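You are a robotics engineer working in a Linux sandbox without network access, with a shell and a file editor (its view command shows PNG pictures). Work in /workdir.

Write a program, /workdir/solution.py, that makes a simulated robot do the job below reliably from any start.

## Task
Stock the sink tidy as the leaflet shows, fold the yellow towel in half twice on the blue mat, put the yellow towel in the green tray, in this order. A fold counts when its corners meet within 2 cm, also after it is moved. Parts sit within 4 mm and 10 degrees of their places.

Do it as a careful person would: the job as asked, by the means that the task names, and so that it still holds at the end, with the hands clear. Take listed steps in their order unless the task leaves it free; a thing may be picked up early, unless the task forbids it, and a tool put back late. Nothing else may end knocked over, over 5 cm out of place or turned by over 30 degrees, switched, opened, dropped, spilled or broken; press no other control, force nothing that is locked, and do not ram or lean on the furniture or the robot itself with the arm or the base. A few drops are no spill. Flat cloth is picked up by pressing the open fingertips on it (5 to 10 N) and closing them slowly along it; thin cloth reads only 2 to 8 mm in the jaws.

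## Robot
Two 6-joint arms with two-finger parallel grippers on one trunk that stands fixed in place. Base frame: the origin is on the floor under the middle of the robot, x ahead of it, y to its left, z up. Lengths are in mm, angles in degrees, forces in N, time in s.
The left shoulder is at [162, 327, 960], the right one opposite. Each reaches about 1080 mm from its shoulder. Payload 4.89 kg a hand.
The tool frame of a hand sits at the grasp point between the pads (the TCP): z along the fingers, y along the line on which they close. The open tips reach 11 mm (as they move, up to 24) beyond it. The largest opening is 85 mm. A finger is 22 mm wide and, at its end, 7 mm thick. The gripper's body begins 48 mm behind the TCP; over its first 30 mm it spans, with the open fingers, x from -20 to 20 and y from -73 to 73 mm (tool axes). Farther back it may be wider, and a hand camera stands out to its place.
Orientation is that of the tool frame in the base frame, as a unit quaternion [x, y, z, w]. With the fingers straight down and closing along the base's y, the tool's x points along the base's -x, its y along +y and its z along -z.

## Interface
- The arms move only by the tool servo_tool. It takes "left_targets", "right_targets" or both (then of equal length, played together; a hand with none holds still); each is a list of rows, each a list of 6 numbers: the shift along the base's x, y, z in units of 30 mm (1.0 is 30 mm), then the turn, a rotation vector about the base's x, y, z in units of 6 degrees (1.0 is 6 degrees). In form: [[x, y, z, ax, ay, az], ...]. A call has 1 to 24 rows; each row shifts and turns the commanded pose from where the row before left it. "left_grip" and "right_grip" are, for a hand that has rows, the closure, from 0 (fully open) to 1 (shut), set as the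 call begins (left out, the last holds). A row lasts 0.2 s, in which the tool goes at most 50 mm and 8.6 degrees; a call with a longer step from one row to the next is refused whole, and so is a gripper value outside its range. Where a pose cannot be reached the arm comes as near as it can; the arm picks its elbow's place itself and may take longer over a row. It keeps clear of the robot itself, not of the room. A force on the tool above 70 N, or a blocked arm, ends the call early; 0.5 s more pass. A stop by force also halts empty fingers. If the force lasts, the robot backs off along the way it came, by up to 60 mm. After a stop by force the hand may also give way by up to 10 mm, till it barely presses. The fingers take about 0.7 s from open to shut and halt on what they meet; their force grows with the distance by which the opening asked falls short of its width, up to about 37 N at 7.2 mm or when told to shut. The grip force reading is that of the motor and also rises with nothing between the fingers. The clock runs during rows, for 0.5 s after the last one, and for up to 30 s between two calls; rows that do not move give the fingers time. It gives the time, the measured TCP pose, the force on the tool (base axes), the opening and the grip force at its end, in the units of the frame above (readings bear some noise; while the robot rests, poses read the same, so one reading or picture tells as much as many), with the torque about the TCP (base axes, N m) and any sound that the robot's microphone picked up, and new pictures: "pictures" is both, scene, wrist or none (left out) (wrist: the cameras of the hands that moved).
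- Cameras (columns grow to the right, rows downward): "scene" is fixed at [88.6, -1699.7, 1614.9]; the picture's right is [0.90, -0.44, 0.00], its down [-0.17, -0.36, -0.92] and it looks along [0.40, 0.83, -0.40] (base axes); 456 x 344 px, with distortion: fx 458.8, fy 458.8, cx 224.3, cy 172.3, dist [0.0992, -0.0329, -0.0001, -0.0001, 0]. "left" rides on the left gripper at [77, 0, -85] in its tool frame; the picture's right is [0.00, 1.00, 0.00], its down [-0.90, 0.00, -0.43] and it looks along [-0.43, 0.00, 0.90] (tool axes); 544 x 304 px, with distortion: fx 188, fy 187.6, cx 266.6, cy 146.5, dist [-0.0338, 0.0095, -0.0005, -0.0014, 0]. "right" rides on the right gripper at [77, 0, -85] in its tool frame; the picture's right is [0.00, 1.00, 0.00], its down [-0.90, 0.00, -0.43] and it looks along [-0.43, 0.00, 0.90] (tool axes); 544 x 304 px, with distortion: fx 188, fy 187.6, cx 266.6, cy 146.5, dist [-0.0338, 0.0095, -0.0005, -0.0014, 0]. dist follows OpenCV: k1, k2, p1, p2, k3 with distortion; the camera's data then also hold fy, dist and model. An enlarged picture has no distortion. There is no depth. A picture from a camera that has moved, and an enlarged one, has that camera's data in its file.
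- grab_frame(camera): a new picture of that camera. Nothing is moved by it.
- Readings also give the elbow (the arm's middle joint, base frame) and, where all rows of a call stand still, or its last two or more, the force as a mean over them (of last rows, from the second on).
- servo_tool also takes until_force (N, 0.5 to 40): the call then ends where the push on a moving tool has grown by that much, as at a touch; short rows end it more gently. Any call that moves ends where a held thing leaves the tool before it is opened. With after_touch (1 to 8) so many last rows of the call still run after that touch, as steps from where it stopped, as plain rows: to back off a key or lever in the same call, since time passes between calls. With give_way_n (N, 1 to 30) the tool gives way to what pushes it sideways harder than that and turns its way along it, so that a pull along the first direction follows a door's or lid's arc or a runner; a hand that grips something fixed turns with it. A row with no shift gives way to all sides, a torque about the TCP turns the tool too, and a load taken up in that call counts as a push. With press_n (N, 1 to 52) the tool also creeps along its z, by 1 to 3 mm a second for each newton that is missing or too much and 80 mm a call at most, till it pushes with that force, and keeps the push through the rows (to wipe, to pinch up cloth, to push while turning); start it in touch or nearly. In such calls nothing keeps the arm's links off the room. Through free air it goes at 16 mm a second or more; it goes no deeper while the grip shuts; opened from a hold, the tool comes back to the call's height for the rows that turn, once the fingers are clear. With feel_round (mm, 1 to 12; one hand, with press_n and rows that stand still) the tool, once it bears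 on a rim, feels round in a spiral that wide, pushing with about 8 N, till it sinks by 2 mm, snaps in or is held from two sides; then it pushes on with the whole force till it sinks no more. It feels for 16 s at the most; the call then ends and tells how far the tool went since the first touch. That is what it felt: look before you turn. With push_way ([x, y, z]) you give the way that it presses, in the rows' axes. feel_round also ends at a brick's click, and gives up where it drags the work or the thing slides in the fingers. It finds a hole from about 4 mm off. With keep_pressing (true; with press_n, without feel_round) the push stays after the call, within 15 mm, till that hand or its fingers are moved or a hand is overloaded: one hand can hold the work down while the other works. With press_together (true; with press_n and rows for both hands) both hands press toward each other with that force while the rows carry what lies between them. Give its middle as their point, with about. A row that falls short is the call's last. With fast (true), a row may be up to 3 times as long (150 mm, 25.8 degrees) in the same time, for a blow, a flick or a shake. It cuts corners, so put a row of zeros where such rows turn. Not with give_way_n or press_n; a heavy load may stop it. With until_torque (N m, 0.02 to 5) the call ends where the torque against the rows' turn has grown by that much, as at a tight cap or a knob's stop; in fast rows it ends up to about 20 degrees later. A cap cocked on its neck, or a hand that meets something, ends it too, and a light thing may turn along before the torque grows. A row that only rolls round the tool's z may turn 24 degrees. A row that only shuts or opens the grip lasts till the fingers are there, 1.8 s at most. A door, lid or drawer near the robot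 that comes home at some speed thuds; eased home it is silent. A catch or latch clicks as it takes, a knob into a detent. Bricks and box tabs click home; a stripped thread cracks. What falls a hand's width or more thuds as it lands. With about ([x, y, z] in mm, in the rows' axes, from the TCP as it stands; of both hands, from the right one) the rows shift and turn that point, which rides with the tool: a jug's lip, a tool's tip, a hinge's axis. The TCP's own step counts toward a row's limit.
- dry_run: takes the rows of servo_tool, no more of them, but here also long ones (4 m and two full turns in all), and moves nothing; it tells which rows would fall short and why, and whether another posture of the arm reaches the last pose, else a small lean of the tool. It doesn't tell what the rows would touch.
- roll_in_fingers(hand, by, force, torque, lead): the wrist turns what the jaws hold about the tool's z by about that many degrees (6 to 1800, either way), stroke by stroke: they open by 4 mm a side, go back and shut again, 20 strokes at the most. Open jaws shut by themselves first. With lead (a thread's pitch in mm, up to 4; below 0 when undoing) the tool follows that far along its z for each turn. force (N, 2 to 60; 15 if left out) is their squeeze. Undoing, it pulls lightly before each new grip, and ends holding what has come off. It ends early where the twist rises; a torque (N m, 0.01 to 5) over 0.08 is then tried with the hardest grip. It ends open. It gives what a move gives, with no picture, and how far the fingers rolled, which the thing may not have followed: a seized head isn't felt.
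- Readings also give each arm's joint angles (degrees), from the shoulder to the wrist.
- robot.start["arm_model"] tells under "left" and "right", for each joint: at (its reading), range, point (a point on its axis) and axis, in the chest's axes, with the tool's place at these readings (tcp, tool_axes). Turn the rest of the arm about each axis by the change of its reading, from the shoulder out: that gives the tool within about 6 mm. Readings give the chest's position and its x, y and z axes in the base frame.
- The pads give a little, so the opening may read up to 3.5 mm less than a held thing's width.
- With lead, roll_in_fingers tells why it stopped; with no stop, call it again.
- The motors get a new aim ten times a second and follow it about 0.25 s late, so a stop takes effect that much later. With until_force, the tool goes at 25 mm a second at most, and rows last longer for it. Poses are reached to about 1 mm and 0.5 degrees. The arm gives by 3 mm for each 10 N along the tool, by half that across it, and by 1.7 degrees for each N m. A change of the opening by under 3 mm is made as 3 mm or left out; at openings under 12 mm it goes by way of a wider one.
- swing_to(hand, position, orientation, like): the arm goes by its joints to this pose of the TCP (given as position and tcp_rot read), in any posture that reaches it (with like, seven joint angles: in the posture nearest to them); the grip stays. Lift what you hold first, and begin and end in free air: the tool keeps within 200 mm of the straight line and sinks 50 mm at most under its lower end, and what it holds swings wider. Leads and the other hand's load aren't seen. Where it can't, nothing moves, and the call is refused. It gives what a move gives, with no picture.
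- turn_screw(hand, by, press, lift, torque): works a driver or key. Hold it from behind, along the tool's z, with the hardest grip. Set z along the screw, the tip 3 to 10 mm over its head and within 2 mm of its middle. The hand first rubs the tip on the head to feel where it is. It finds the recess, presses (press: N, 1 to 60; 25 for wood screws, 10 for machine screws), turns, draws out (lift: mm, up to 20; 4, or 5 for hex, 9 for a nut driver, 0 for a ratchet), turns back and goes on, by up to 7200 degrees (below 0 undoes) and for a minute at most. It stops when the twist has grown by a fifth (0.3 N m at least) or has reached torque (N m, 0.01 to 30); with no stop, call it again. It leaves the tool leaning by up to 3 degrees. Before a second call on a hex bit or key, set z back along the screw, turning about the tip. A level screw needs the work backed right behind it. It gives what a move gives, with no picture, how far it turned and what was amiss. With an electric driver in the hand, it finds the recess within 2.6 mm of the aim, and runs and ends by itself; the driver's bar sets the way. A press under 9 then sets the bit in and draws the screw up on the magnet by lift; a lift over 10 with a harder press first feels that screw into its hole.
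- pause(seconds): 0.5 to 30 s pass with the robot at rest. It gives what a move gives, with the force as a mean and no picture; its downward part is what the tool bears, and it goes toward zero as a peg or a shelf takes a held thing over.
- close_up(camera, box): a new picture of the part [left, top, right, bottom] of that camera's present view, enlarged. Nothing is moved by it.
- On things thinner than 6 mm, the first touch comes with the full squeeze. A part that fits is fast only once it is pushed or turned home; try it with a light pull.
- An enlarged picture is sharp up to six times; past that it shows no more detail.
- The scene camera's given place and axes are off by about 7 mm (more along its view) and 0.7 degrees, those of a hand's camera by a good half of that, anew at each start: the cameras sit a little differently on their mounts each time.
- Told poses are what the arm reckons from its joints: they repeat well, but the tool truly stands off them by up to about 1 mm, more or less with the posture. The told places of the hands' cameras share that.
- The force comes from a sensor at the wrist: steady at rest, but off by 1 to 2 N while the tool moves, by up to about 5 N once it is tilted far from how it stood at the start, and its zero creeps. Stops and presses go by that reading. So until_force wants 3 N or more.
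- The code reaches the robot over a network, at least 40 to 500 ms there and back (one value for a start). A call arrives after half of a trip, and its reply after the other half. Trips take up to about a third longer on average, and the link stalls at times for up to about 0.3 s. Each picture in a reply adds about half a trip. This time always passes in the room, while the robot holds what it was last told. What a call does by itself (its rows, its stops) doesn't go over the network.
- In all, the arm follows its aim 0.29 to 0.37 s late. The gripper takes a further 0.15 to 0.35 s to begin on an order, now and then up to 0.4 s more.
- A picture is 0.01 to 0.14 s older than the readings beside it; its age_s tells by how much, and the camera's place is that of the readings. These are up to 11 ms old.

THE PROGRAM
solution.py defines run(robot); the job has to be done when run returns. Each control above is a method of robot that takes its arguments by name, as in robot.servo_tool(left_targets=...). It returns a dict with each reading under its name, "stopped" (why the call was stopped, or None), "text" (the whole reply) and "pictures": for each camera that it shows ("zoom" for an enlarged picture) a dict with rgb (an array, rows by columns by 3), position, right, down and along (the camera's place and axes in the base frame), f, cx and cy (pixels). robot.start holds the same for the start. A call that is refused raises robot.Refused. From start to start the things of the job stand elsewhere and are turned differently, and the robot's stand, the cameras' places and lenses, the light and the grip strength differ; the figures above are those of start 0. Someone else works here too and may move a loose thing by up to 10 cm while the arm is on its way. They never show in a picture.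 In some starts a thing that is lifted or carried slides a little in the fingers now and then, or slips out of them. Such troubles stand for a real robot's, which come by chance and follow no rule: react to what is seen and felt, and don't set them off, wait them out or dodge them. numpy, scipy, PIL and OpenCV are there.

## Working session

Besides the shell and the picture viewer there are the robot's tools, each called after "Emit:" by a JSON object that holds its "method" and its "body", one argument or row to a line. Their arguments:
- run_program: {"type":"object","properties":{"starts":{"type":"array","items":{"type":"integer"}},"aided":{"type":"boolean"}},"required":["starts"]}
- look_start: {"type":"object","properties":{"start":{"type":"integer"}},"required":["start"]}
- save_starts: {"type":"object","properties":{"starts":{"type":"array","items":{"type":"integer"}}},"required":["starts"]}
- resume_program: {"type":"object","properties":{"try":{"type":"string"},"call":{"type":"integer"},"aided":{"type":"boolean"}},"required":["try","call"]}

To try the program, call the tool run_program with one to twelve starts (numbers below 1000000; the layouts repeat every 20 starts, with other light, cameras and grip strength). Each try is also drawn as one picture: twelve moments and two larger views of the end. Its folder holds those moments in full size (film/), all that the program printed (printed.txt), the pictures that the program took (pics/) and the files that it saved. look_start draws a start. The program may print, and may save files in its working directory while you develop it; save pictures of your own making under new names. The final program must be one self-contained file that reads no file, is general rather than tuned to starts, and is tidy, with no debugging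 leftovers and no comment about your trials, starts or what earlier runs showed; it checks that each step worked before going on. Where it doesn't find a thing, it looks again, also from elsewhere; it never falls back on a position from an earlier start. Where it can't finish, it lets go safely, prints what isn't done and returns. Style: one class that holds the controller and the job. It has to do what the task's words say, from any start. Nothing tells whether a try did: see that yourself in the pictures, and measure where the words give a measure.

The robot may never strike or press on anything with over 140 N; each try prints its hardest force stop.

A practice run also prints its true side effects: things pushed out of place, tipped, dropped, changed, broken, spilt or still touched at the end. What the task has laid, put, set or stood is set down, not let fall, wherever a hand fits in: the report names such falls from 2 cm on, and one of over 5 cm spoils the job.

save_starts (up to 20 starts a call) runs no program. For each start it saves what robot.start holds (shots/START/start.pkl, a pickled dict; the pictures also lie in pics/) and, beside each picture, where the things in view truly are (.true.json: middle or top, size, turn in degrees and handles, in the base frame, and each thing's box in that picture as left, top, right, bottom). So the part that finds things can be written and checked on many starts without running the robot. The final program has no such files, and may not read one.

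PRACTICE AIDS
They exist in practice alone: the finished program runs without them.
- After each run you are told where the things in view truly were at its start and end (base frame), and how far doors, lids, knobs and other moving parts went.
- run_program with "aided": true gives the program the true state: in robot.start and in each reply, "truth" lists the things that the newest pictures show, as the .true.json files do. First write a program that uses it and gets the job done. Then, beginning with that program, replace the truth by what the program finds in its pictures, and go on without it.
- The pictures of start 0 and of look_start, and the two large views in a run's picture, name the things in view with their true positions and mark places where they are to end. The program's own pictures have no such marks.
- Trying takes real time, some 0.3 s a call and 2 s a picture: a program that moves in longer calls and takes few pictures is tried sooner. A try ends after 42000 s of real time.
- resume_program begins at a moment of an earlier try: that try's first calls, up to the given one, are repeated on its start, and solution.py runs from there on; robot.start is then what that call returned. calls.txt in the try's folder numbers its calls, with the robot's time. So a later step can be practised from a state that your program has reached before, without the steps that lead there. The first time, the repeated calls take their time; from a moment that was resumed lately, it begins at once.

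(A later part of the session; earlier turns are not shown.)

```bash
cd /workdir && cat solution.py && wc -l src/*.py && ls runs | tail -5
```

```text
import sys; sys.path.insert(0,'/workdir')
from dev6 import *
class Job(CLog,Motion,Sight,Tidy,Cloth): pass
def run(robot):
    j=Job(); j.setup(robot)
    j.survey()
    try: j.stock_tidy()
    except Exception as e:
        j.say('FAIL',repr(e)[:80],traceback.format_exc()[-900:]); print('FAIL',repr(e)[:90]); j.park('left')
    try:
        j.fold_towel()
        k=index(); j.variant=(k%2,(56,72)[k//2%2]); j.say('VARIANT',j.variant); print(j.variant)
        j.put_in_tray()
    except Exception as e:
        j.say('FAIL',repr(e)[:80],traceback.format_exc()[-900:]); print('FAIL',repr(e)[:90])
    j.peek('end')
  653 src/cloth.py
   35 src/job.py
  232 src/motion.py
  352 src/sight.py
  191 src/tidy.py
   74 src/towel.py
 1537 total
063_start329
063_start331
063_start333
063_start335
063_start338
```

```bash
cd /workdir && cat src/cloth.py
```

```text
import itertools
from sight import *

WIDTH, LENGTH = 290.0, 392.0
HALF = 199.0
DEPTH = 275.0
LAYER = 1.06
BRINK = -18.5
JUT = 26.0
HEM, CREASE = (1, 42), (2, 50)
SLANT = 10.0
DRAW = 372.0
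FREE = 375.0


class Cloth:
    @staticmethod
    def grid(middle, half, z):
        x, y = np.meshgrid(*(np.arange(-half, half + 1.0) + value for value in middle))
        return np.dstack([x, y, 0 * x + z])

    def top_view(self, picture, middle, half, z=TABLE + 2):
        """The mat about a spot as seen from above, a pixel a millimetre: how surely each point shows the towel,
        shows the bare table, and shows one of the towel's white lines."""
        grid = self.grid(middle, half, z)
        pixels = self.project(picture, grid)
        rgb = self.sample(picture["rgb"].astype(np.float32), pixels)
        red, green, blue = cv2.split(rgb * self.gains[picture["hand"]] + 6)
        clear = self.sample(picture["clear"], pixels) > 0.99
        warmth, depth = (red - blue) / (red + blue), (grid[..., :2] - self.origin) @ self.back
        redness, on_mat = (red - green) / np.maximum(green - blue, 8), depth > 3
        yellow = (red > 0.9 * green) & np.where(on_mat, (green > 1.42 * blue) & (redness < 0.72), (green > 1.8 * blue) & (redness < 0.55))
        glare = (rgb[..., :2].min(-1) > 205) & (rgb[..., 2] < rgb[..., 0] + 4) & (depth < 415) & (on_mat | (redness < 0.3))
        labels = cv2.connectedComponents(cv2.morphologyEx((yellow | glare).astype(np.uint8), cv2.MORPH_OPEN, np.ones((3, 3))))[1]
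        solid = (labels > 0) & (np.bincount(labels.ravel(), yellow.ravel()) > 30)[labels]
        near = cv2.morphologyEx(solid.astype(np.uint8), cv2.MORPH_CLOSE, cv2.getStructuringElement(cv2.MORPH_ELLIPSE, (21, 21))) > 0
        towel = clear & (solid | near & ((warmth > 0.02) | (rgb.min(-1) > 235)))
        full = cv2.dilate(warmth * solid, np.ones((13, 13)))
        stripe = np.clip(2.5 * (1 - warmth / np.maximum(full, 0.1)) - 0.5, 0, 1) * towel
        return np.dstack([towel, clear & ~towel, stripe]).astype(np.float32)

    def find_corners(self, picture, middle, half):
        """The towel's corners that lie flat and free on the table, best first, as (score, [x, y, first, second]):
        the towel lies anticlockwise from the first edge's bearing to the second's. A true corner is sharp and
        shows a plain square within two white lines."""
        layers = self.top_view(picture, middle, half)
        towel, bare, stripe = cv2.split(cv2.GaussianBlur(layers, (0, 0), 1.0))
        share = cv2.filter2D(layers[..., 0], -1, cv2.getStructuringElement(cv2.MORPH_ELLIPSE, (37, 37)) / 1030)
        run = np.arange(3.0, 32, 2)
        square = np.stack(np.meshgrid(run[1:9], run[1:9]), -1).reshape(-1, 2)

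        def mean(layer, points, places):
            places = np.atleast_2d(places)
            edges = self.heading(places[:, 2:]).transpose(1, 2, 0)
            return self.sample(layer, places[:, None, :2] + np.asarray(points) @ edges).mean(1)

        def beside(off):
            return np.c_[run, off + 0 * run], np.c_[off + 0 * run, run]

        found = []
        grid = np.stack(np.meshgrid(*[np.linspace(-1, 1, 5)] * 4), -1).reshape(-1, 4) * [1, 1, 2.5, 2.5]
        for contour in cv2.findContours(layers[..., 0].astype(np.uint8), cv2.RETR_EXTERNAL, cv2.CHAIN_APPROX_NONE)[0]:
            rim = contour[:, 0]
            shares = share[rim[:, 1], rim[:, 0]]
            lowest = np.min([np.roll(shares, k) for k in range(-8, 9)], 0)
            for k in np.flatnonzero((shares == lowest) & (shares < 0.4) & (len(rim) > 150)):
                inward = self.bearing(rim[(k + 20) % len(rim)] + rim[k - 20] - 2.0 * rim[k])
                place = np.r_[rim[k], inward - 43, inward + 43]
                for span in (5, 2.5, 1.2, 0.6):
                    tries = place + span * grid
                    fits = mean(towel, np.vstack(beside(1.5)), tries) + mean(bare, np.vstack(beside(-1.5)), tries) - 1
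                    fits -= np.maximum(np.abs(tries[:, 3] - tries[:, 2] - 86) - 6, 0) / 80
                    place = tries[np.argmax(fits)]
                lines = np.max([[mean(stripe, line, place)[0] for line in beside(off)] for off in range(24, 37)], 0)
                faults = 3 * mean(stripe, square, place) + 1.5 - mean(bare, np.vstack(beside(-8)), place)
                faults -= mean(towel, [(2, 2), (1.5, 4), (4, 1.5)], place) / 2
                found.append((fits.max() + lines.mean() / 2 + lines.min() / 2 - faults[0], place + [*(middle - half), 0, 0]))
        found.sort(key=lambda corner: -corner[0])
        return [(score, place) for k, (score, place) in enumerate(found)
                if all(np.linalg.norm((place - better)[:2]) > 10 for _, better in found[:k])]

    def look_down(self, hand, middle, reach):
        return self.look(hand, self.ring(TABLE, reach) + [*middle, 0])

    def find_outlines(self, hand, middle, reach, whole=False):
        """The outlines of the towel's pieces about a spot, as a hand's camera shows them, the largest first. A whole
        outline also runs along what hides the towel."""
        towel, bare, _ = cv2.split(self.top_view(self.look_down(hand, middle, reach), middle, reach))
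        contours = cv2.findContours(towel.astype(np.uint8), cv2.RETR_EXTERNAL, cv2.CHAIN_APPROX_NONE)[0]
        rims = [contour[:, 0] for contour in sorted(contours, key=cv2.contourArea, reverse=True)] or [np.zeros((0, 2), int)]
        bare = cv2.dilate(bare, np.ones((3, 3))) > 0
        return [rim[whole | bare[rim[:, 1], rim[:, 0]]] + middle - reach for rim in rims]

    def tips_of(self, rim, chord):
        """The tips of an outline, sharpest first, as (point, bearing into the cloth, angle)."""
        first, second = (np.degrees(np.arctan2(*(np.roll(rim, step, 0) - rim).T[::-1])) for step in (chord, -chord))
        angle = (second - first) % 360
        sharp = (angle > 24) & (angle < 122) & (angle == np.min([np.roll(angle, k) for k in range(-10, 11)], 0))
        tips = []
        for k in np.flatnonzero(sharp & (len(rim) > 4 * chord)):
            close, inward = np.roll(rim, 8 - k, 0)[:17], first[k] + angle[k] / 2
            tips.append((close[np.argmin(close @ self.heading(inward))], inward, angle[k]))
        return sorted(tips, key=lambda tip: tip[2])

    def find_tip(self, hand, near, way, reach=40, chord=22):
        """The tip of the towel, within reach of a spot, that points along `way` and sticks out farthest, or None."""
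        tips = [tip for rim in self.find_outlines(hand, near, reach + 35, True) if len(rim) for tip in self.tips_of(rim, chord)
                if np.linalg.norm(tip[0] - near) < reach and self.unit(way) @ self.heading(tip[1]) < -0.5]
        return max(tips, key=lambda tip: tip[0] @ way, default=None)

    def look_over(self, hand, middle, height):
        self.park(OTHER[hand])
        self.view(hand, middle, height, self.near_turn(self.bearing(self.aside), 0, 180))
        if self.mounts[hand][1] < 0.52:
            self.calibrate(hand)

    def find_brink(self, hand):
        """Sights the front edges of the mat and the table from close by."""
        def put(points, tries):
            return self.placed(points, np.c_[self.spot(0) + tries[:, :1] * self.back, self.bearing(self.back) + tries[:, 1]])

        outline = self.lines(*[[(depth, -170, TABLE), (depth, 170, TABLE)] for depth in (0, BRINK)], pitch=4)
        self.park(OTHER[hand])
        self.view(hand, self.spot(65), 90, self.near_turn(self.bearing(self.back), 10, 180))
        self.calibrate(hand)
        (shift, turn), _ = self.snap(self.look(hand), outline, put, np.zeros(2), (18, 2))
        front, self.back = self.spot(shift), self.heading(self.bearing(self.back) + turn)
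        self.aside = self.left_of(self.back)
        self.origin = front - self.lane * self.aside

    def depth(self, point):
        return (point[..., :2] - self.origin) @ self.back

    def find_tray(self, hand):
        """Sights the green tray from above."""
        middle = self.blocks["green tray"][0]
        self.look_over(hand, middle, 280)
        picture = self.look(hand)
        filled = self.tint(picture, ["green", "moss"])
        green = np.min([self.sample(filled, self.project(picture, self.grid(middle, 300, TABLE + z))) for z in (10, 28)], 0)
        box = self.patch(green > 0.5, self.grid(middle, 300, 0), 20000)
        if box is None:
            raise Trouble("the green tray was not found")
        self.blocks["green tray"] = (*box, TABLE + 28)

    @staticmethod
    def near_turn(angle, near, period=360):
        return near + (angle - near + period / 2) % period - period / 2

    def spot(self, depth, across=0.0):
        """A point of the mat: so far behind its front edge, and so far to the left of the free lane's middle."""
        return self.origin + depth * self.back + (self.lane + across) * self.aside

    def find_lane(self, corners, depth=0.0, slant=0.0):
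        """Chooses the strip of the mat to work on: near both arms, and so that an outline with these corners (back,
        left, up), turned and set so far back, is clear of the trays and what stands on them."""
        self.lane, lanes = 0.0, np.arange(-330, 331, 3.0)
        rim = self.placed(self.lines([*corners, corners[0]], pitch=15)[0], [*self.spot(depth), self.bearing(self.back) + slant])
        rim[..., 2] = np.where(rim[..., 2] > 0, TABLE + rim[..., 2], 0)
        rims = rim + lanes[:, None, None] * np.r_[self.aside, 0]
        away = np.linalg.norm(rims.mean(1)[:, :2] - (600, -80), axis=1)
        self.lane = lanes[np.argmin(away / 5 - np.minimum(self.distance(rims).min(1), 30))]

    def over(self, depth, across, height, yaw, lean=(0.0, 0.0)):
        return self.pose(self.spot(depth, across), TABLE + height, yaw, lean), None

    @staticmethod
    def tilt(layers, gap):
        """The roll at which one finger stands on so many layers of cloth, and the other on the mat."""
        return np.degrees(np.arcsin(layers * LAYER / (gap + 7)))

    def pinch_poses(self, grips, kind, flip):
        """The poses at which pinches begin, pitched as far as it takes to keep all their stages in reach."""
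        (layers, opening), wishes, rolls = kind, {}, {}
        first = self.tilt(layers, opening)
        for hand, (point, inward, yaw) in grips.items():
            rolls[hand] = first if inward @ (point - [60, 420 * SIDE[hand]]) > 0 else self.tilt(layers, 16) + 2
            wishes[hand] = self.pose(point + inward * opening / 2, TABLE + 1, yaw, inward * rolls[hand]), self.heading(yaw)
        poses = self.fit(wishes, opening, flip)
        for hand, q in poses.items():
            pitch = q[4:] @ wishes[hand][1]
            q += np.r_[wishes[hand][1] * np.clip(pitch / 1.5, -8, 8), 11 * abs(np.sin(np.radians(pitch))), 0, (first - rolls[hand]) * grips[hand][1]]
        return poses

    def load(self, hand):
        return np.r_[self.state[hand + "_ft_force"], self.state[hand + "_wrist_torque"]]

    def pinch(self, grips, kind):
        """Pinches up cloth for {hand: (where the outer finger sets down, the way to the inner one, yaw)}. The inner
        finger pins the layers while the outer one slides on the mat and arches them; the torque tells whether
        both bear. Returns whether each hand holds cloth."""
        def imbalance(hand):
            (x, y), load = grips[hand][1], self.load(hand) - free[hand]
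            lever = (1000 * load[3:5] @ [y, -x] - TIP * load[:2] @ [x, y]) / max(load[2], 3)
            return np.clip(lever / (self.state[hand + "_finger_gap"] / 2 + 3.5), -1, 1) - 0.2

        def stroke(gap, shift, rolls):
            count, order = max(1, int(shift / 2.5)), {}
            for hand, (_, (x, y), _) in grips.items():
                row = np.r_[np.array([x, y, 0]) * (shift - TIP * np.radians(rolls(hand))) / 30, np.array([y, -x, 0]) * rolls(hand) / 6]
                order.update({hand + "_targets": [(row / count).tolist()] * count + STILL * 2, hand + "_grip": 1 - gap / 85})
            self.must(self.servo(press_n=10, **order)["stopped"])

        (layers, opening), poses = kind, self.pinch_poses(grips, kind, False)
        gaps = np.linspace(opening, 16, round((opening - 4) / 12))
        for hand in sorted(poses, key=lambda hand: np.linalg.norm((self.where(hand) - poses[hand])[:2])):
            self.travel(hand, poses[hand] + [0, 0, 50, 0, 0, 0], gaps[0], TABLE + 80)
        self.must(self.move({hand: [q + [0, 0, 18, 0, 0, 0]] for hand, q in poses.items()}, step=18, rest=2))
        free = {hand: self.load(hand) for hand in grips}
        self.must(self.move({hand: [q + [0, 0, 6, 0, 0, 0], q] for hand, q in poses.items()}, step=18))
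        stroke(gaps[0], 0, lambda hand: self.tilt(layers, gaps[0]) - self.where(hand)[4:] @ grips[hand][1])
        for _ in range(5):
            if all(abs(imbalance(hand)) < 0.35 and self.load(hand)[2] - free[hand][2] > 6 for hand in grips):
                break
            stroke(gaps[0], 0, lambda hand: imbalance(hand) * (0.3 + abs(imbalance(hand)) / 2))
        for before, gap in zip(gaps, gaps[1:]):
            stroke(gap, (before - gap) / 2 + 5 * (gap == gaps[-1]),
                   lambda hand: self.tilt(layers, gap) - self.tilt(layers, before) + imbalance(hand) / 2)
        stroke(0, 0, lambda hand: 2)
        self.move({hand: [self.where(hand) + [0, 0, 4, 0, 0, 0]] for hand in grips}, gap=0, rest=2)
        return self.holds(grips, layers)

    def holds(self, hands, least=0.5):
        return all(self.state[hand + "_finger_gap"] > least for hand in hands)

    def let_go(self, hands, opening=32, way=(0, 0)):
        self.jaws(hands, opening, rows=2)
        now = {hand: self.where(hand) for hand in hands}
        above = self.fit({hand: (q + [*np.multiply(way, 15), 90, 0, 0, 0], None) for hand, q in now.items()}, opening)
        self.move({hand: [q + [*np.multiply(way, 5), 28, 0, 0, 0], above[hand]] for hand, q in now.items()}, step=22)

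    def hover(self, grips, kind, flip=False):
        """Brings the hands above their grips, to look from close by. Returns their yaws."""
        opening = kind[1]
        poses = self.fit({hand: (q + [0, 0, 80, 0, 0, 0], None) for hand, q in self.pinch_poses(grips, kind, flip).items()}, opening)
        for hand in sorted(poses, key=lambda hand: np.linalg.norm((self.where(hand) - poses[hand])[:2])):
            self.travel(hand, poses[hand], opening)
        return {hand: q[3] for hand, q in poses.items()}

    def glide(self, poses, way, path, **options):
        """Moves the hands together through places (ahead along `way`, up) counted from these poses."""
        self.must(self.follow([{hand: (q + [*way * ahead, up, 0, 0, 0], None) for hand, q in poses.items()} for ahead, up in path], **options))
        if not self.holds(poses):
            raise Trouble("the towel slipped out of the fingers")

    def azimuth(self, hand, point):
        """The yaw at which the wrist is in the middle of its range."""
        return self.bearing(point[:2] - [60, 420 * SIDE[hand]]) + 8 * SIDE[hand]
< truncated lines 249-422 >
...                  self.heading(q[3] + turn) * (q[4:] @ self.heading(q[3]))) for hand, q in now.items()}, faces

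        for _ in range(3):
            yaws = self.hover(grips(dict.fromkeys(HANDS, 0)), HEM, flip=True)
            ends = {hand: end[0] if end else ends[hand] for hand, end in self.sight_ends(ends, way).items()}
            if self.pinch(grips(yaws), HEM):
                (middle, length, out), now = self.facing(ends, way), {hand: self.where(hand) for hand in HANDS}
                slack = np.clip(width - length, 1, 10)
                self.glide({hand: np.r_[q[:2], TABLE, q[3:]] for hand, q in now.items()}, -out, [(5, 50)], step=24)
                return place
            self.let_go(HANDS, way=way)
        raise Trouble("the towel's edge was not gripped at both ends")

    def release(self, poses, way, height=13):
        """Lets go of a held edge, and strokes its curl out along `way` as far as these poses, over any rim."""
        def clear(hand, q):
            balls, radii, _ = self.arm(hand, q + np.outer(np.arange(0, 40, 2), [0, 0, 1, 0, 0, 0]), 28)
            return q + [0, 0, 2 * np.argmax((self.distance(balls[:, [0, 4]]) - radii[0]).min(1) > -2), 0, 0, 0], None

        self.jaws(poses, 28)
        self.must(self.follow([{hand: clear(hand, q + [*way * ahead, up, 0, 0, 0]) for hand, q in poses.items()}
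                               for ahead, up in ((-20, height), (-4, height), (6, 50), (6, 90))], step=15, gap=28))

    def land(self, poses, way, inset):
        """Brings the held edge down on the one that faces `way`, and lets go."""
        self.glide(poses, way, [(-inset - 8, 27), (-inset, 13)], step=16, rest=1)
        self.release(poses, way)

    def draw_up(self, poses, way, length):
        """Hangs the held towel down before the table, and draws it up over the edge till its lower end lies flat
        at these poses."""
        brink = np.mean([self.depth(q) for q in poses.values()]) - BRINK
        clear = max(self.depth(q) for q in poses.values()) + 70
        self.glide(poses, way, [(clear - 150, 260), (clear - 50, 375), (clear, 380)], step=36, rest=3)
        self.glide(poses, way, [(clear, 290), (clear - 60, 275), (brink - 135, 235), (brink - 220, 160), (brink - 268, 70),
                                (-length, 45)], step=30)

    def shove(self, hand, start, end):
        """Slides the folded towel: the shut fingers glide on the mat from one point to another, against its closed edge."""
        way = self.unit(end - start)
        first = self.fit({hand: (self.pose(start, TABLE + 2, self.bearing(way) + 90), self.left_of(way))}, 0, True)[hand]
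        first[2] += 11 * np.sin(np.radians(np.hypot(*first[4:])))
        last = np.r_[end, first[2:]]
        self.travel(hand, first + [0, 0, 40, 0, 0, 0], 0, TABLE + 70)
        self.must(self.move({hand: [first + [0, 0, 12, 0, 0, 0], first]}, step=16))
        self.must(self.move({hand: [first, first, last]}, step=8, rest=1, press_n=4, push_way=[0, 0, -1]))
        self.must(self.move({hand: [last + [*(-10 * way), up, 0, 0, 0] for up in (5, 70)]}, step=24))

    def jut_out(self, hand, middle, side):
        """Slides the folded towel by its back edge till its front corner on that side juts out over the table's edge,
        yet hardly droops. Returns its corners; after a push, that one is reckoned from where the fingers stopped."""
        slant, end, reach = SLANT, None, BRINK - 19 + HALF
        for _ in range(5):
            rim, corners, _ = self.find_quad(hand, middle, slant)
            middle, edge = sum(corners.values()) / 4, corners[1, -side] - corners[1, side]
            slant = self.near_turn(self.bearing(edge) - self.bearing(self.aside), 0, 180)
            if end is not None:
                ahead = self.heading(self.bearing(-self.back) + slant)
                corners[-1, side] += ahead * ((end - corners[-1, side]) @ ahead + HALF)
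            lack = self.depth(corners[-1, side]) - BRINK + 19
            if lack < 5:
                return corners
            reach -= lack * (end is not None)
            room = self.distance(np.c_[np.linspace(corners[-1, side], corners[1, side], 9), np.zeros(9)]).min()
            turn = np.clip((8 - side * slant) / 20, 0, 1)
            point = corners[1, side] + edge / 2 + turn * (27 * self.unit(edge) - edge / 2)
            way = side * self.aside * np.clip((room - 10) / lack, -0.3, 0.4 * turn) - self.back
            start = rim[np.argmin(np.linalg.norm(rim - point, axis=1))] - 17 * way
            end = start + way * max(self.depth(start) - reach, 15)
            self.shove(hand, start, end)
            middle -= lack / 2 * self.back
        raise Trouble("the towel could not be slid to the table's edge")

    def scoop_poses(self, corner, spot, bearing, yaw, opening):
        """The way of the open fingers, pointing along a bearing, under a corner that juts out over the table's edge:
        the lower one rises close by that edge, and stops where the jaws will shut on `spot`."""
        (cos, sin), inward = self.heading(52), self.heading(bearing)
        half, short, oblique = opening / 2, 13 * (opening / 85) ** 2, inward @ self.aside
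        catch = corner + 17 * np.sign((spot - corner) @ self.aside) * self.aside
        catch += self.back * (BRINK - 4.5 - 11 * abs(oblique) - self.depth(catch)) + inward * (half * cos + short * sin)
        away, low = catch - 36 * inward - 8 * self.back, 15 - 0.79 * opening
        swept = catch + self.back * min(0, (spot - catch) @ self.back)
        return np.array([self.pose(point, TABLE + up + half * sin - short * cos, yaw, 52 * inward)
                         for point, up in ((away, 50), (away, low), (catch, low), (swept, 7), (spot, 7))])

    def scoop_cost(self, hand, poses, opening):
        balls, radii, slack = self.arm(hand, poses, opening)
        return 4 * max(0, 6 - (self.distance(balls) - radii).min()) + 4 * max(0, 12 - slack.min())

    def scoop(self, hand, poses, opening):
        """Takes all layers of a jutting corner by their faces."""
        self.travel(hand, poses[0], opening, TABLE + 70)
        self.must(self.move({hand: poses[1:3]}, step=15))
        self.must(self.move({hand: poses[3:]}, step=9, rest=1))
        self.jaws([hand], 0, rows=3)
        if not self.holds([hand], 1.0):
            raise Trouble("the towel's corner was not gripped")

    def flatten(self):
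        """Lays the towel out anew, from one end and then from the other, till its back edge lies flat and free.
        Returns that edge's ends."""
        for _ in range(3):
            _, corners, flaws = self.find_quad("right", self.spot(170))
            ends = self.by_hand(corners[1, 1], corners[1, -1])
            if abs(self.facing(ends, self.back)[1] - WIDTH) < 13 and max(flaws[1, 1], flaws[1, -1]) < 14:
                return ends
            poses, way = self.take_edge(ends, self.back)(self.edge(28))
            self.draw_up(poses, way, DRAW - 25)
            self.glide(poses, way, [(-270, 70), (-190, 24)], step=36)
            self.let_go(HANDS, way=-way)
            corners = self.find_quad("right", self.spot(170))[1]
            self.lay_forward(self.take_edge(self.by_hand(corners[-1, 1], corners[-1, -1]), way, WIDTH)(self.edge(DEPTH))[0])
        raise Trouble("the towel does not lie flat")

    def sight_tail(self, tail, way):
        """The ends of the towel's lower edge that is to lie at `tail`, from what of it is not over the brink, and
        the flaw of its inner corner."""
        outer, inner = sorted(HANDS, key=lambda hand: self.depth(tail[hand]))
        along = self.unit(tail[outer] - tail[inner])
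        rim = self.find_outlines(inner, tail[inner] + 45 * along, 115)[0]
        corner, flaw = self.square_corner(rim, way, -along)
        rim = np.vstack([rim, self.find_outlines(outer, tail[outer] - 80 * along, 105)[0]])
        ahead, run = np.array([way, along]) @ (rim[self.depth(rim) > BRINK - 18] - corner).T
        hem = (run > 100) & (run < WIDTH - 30) & (np.abs(ahead) < 5 + run / 8)
        slope = np.median(ahead[hem] / run[hem]) if hem.sum() > 20 else 0
        return {inner: corner, outer: corner + WIDTH * (along + slope * way) + 4 * way}, flaw

    def fold_once(self, ends):
        """Hangs the towel from the ends of its back edge, draws it up till its lower end lies at the front, aslant
        and with the left corner jutting out, and turns the held edge over onto that."""
        place = self.take_edge(ends, self.back, WIDTH)
        depth, half = BRINK - JUT + WIDTH / 2 * self.heading(SLANT)[1], WIDTH / 2
        self.find_lane([(0, -half, 0), (0, half + 19, 0), (200, half + 19, 0), (200, half, 0), (DRAW + 10, half, 45),
                        (DRAW + 10, -half, 45), (200, -half, 0)], depth, SLANT)
        tail, more = self.edge(depth, SLANT), -np.inf
        outer, inner = sorted(HANDS, key=lambda hand: self.depth(tail[hand]))
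        poses, way = place(tail)
        arch, extra = [(-305, 115), (-232, 165), (-150, 105), (-108, 77)], 0
        for attempt in range(6):
            if more <= 0:
                self.draw_up(poses, way, DRAW + extra)
            else:
                self.glide(poses, way, [*arch[-2::-1], (-DRAW - extra, 45)], step=26)
            self.glide(poses, way, arch, step=26, rest=1)
            seen, flaw = self.sight_tail(tail, way)
            ahead = {hand: (seen[hand] - tail[hand]) @ way for hand in HANDS}
            more = 0.6 * ahead[outer] + 0.4 * ahead[inner] if flaw < 16 or attempt > 2 else 0
            if 0 < abs(more) < 7:
                poses, way = place(seen)
                for hand, q in poses.items():
                    q[:2] -= way * np.clip(FREE - DRAW - extra - ahead[hand], -6, 35)
                self.glide(poses, way, [(-75, 55)], step=20)
                return self.land(poses, way, HEM[1] - 8)
            extra = np.clip(extra + more, -60, 25)
        raise Trouble("the towel's lower half did not lie flat")

    def fold_twice(self):
        """Turns one half of the doubled towel over onto the other: one hand scoops up the open corner, and the
        other pinches the closed one."""
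        kind = CREASE
        front = "right" if self.back[1] > 0.5 else "left"
        rear = OTHER[front]
        corners = self.jut_out(rear, self.spot(60, 20), 1)
        held, far = ({front: corners[-1, j], rear: corners[1, j]} for j in (1, -1))
        way = self.facing(held, -self.aside)[2]
        along = self.unit(held[rear] - held[front])
        yaws = {hand: self.near_turn(self.bearing(way) + 90, self.azimuth(hand, held[hand]), 180) for hand in HANDS}
        self.park(rear)
        spot = held[front] + 42 * way + 14 * along
        plans = {skew: self.scoop_poses(held[front], spot, self.bearing(way) + skew, yaws[front] + skew, 56) for skew in (0, 10, 20, 30)}
        skew = min(plans, key=lambda skew: skew / 2 + self.scoop_cost(front, plans[skew], 56))
        self.scoop(front, plans[skew], 56)
        spots, yaws[front] = {front: spot}, yaws[front] + skew
        for _ in range(3):
            yaw = self.hover({rear: (held[rear] - 4 * way - 20 * along, way, yaws[rear])}, kind, flip=True)[rear]
            held[rear] = (self.find_end(rear, held[rear], -way, along, 30) or [held[rear]])[0]
            if self.pinch({rear: (held[rear] - 4 * way - 20 * along, way, yaw)}, kind):
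                break
            self.let_go([rear], way=-way)
        else:
            raise Trouble("the towel's closed corner was not gripped")
        spots[rear], yaws[rear] = held[rear] + (kind[1] - 8) * way - 20 * along, yaw
        offsets = {front: np.array([28, 15]), rear: np.array([kind[1] - 11, -20])}

        def over(ends, share, height):
            """The hands' poses at a share of their way to the mirror images of their spots at these ends."""
            edge = self.unit(ends[rear] - ends[front])
            out = self.facing(ends, way)[2]
            turn = self.near_turn(self.bearing(out) - self.bearing(way), 0)
            return {hand: self.pose(spots[hand] + share * (ends[hand] + offsets[hand] @ [-out, edge] - spots[hand]), TABLE + height,
                                    yaws[hand] + share * (turn - 2 * skew * (hand == front))) for hand in HANDS}

        self.must(self.follow([{hand: (q, None) for hand, q in over(far, share, height).items()}
                               for share, height in ((0.06, 40), (0.27, 74), (0.57, 83), (0.8, 57))], step=22, rest=1))
        inset = kind[1] - 8
        self.land({hand: q + [*way * inset, 0, 0, 0, 0] for hand, q in over(far, 1, 0).items()}, way, inset)

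    def plan_carry(self, hand, corner, diagonal):
        """The best scoop for the folded towel's open corner, the hand's last pose in the tray and the way it goes there.
        Where the fingers come in askew to the diagonal, the hand is then pitched so that this hangs plumb."""
        middle, angle = self.blocks["green tray"][:2]
        plans = []
        for skew, flip, off, shift in itertools.product((0, 10, 20, 30), (0, 180), (0, -8, 8), (0, -12, 12)):
            inward, final = diagonal - skew, self.near_turn(angle, self.bearing(self.back), 180) + 36.5 + flip + off
            turn, way = self.near_turn(final - inward, 0), -self.heading(final)
            yaw = self.near_turn(inward - 90, self.azimuth(hand, corner) - turn / 2, 180)
            poses = self.scoop_poses(corner, corner + 54 * self.heading(diagonal), inward, yaw, 72)
            last = self.pose(middle + (shift + 72) * way, FOOT, yaw + turn, skew * self.left_of(way))
            cost = sum(self.options(hand, last + [*(ahead * way), up, 0, 0, 0])[1][0] for ahead, up in ((-205, 225), (0, 40)))
            plans.append((cost + self.scoop_cost(hand, poses, 72) + skew / 2 + flip / 12 + 2 * abs(off) + abs(shift), poses, last, way, skew))
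        return min(plans, key=lambda plan: plan[0])[1:]

    def put_in_tray(self):
        """Scoops up the four corners together and lays the hanging towel into the green tray."""
        hand = "right"
        self.find_tray(hand)
        corners = self.jut_out(hand, self.spot(90, -50), -1)
        poses, last, way, skew = self.plan_carry(hand, corners[-1, -1], self.bearing(corners[1, 1] - corners[-1, -1]))
        self.scoop(hand, poses, 72)
        inward = self.unit(poses[-1, 4:])
        self.glide({hand: self.pose(poses[-1], TABLE, poses[-1, 3], -skew * self.left_of(inward))}, inward,
                   [(14, 75), (45, 150), (90, 240)], step=26)
        self.blocks["green tray"] = (*self.blocks["green tray"][:3], FOOT)
        self.lay({hand: last + [0, 0, 6, 0, 0, 0]}, way, 200)
        self.release({hand: last + [*28 * way, 0, 0, 0, 0]}, way, 18)
        self.find_quad(hand, self.blocks["green tray"][0])

    def fold_towel(self):
        self.find_lane([(0, -WIDTH / 2, 0), (0, WIDTH / 2 + 12, 0), (DEPTH, WIDTH / 2 + 12, 0), (DEPTH, -WIDTH / 2, 0)])
        self.spread_out()
        self.fold_once(self.flatten())
        self.fold_twice()
```

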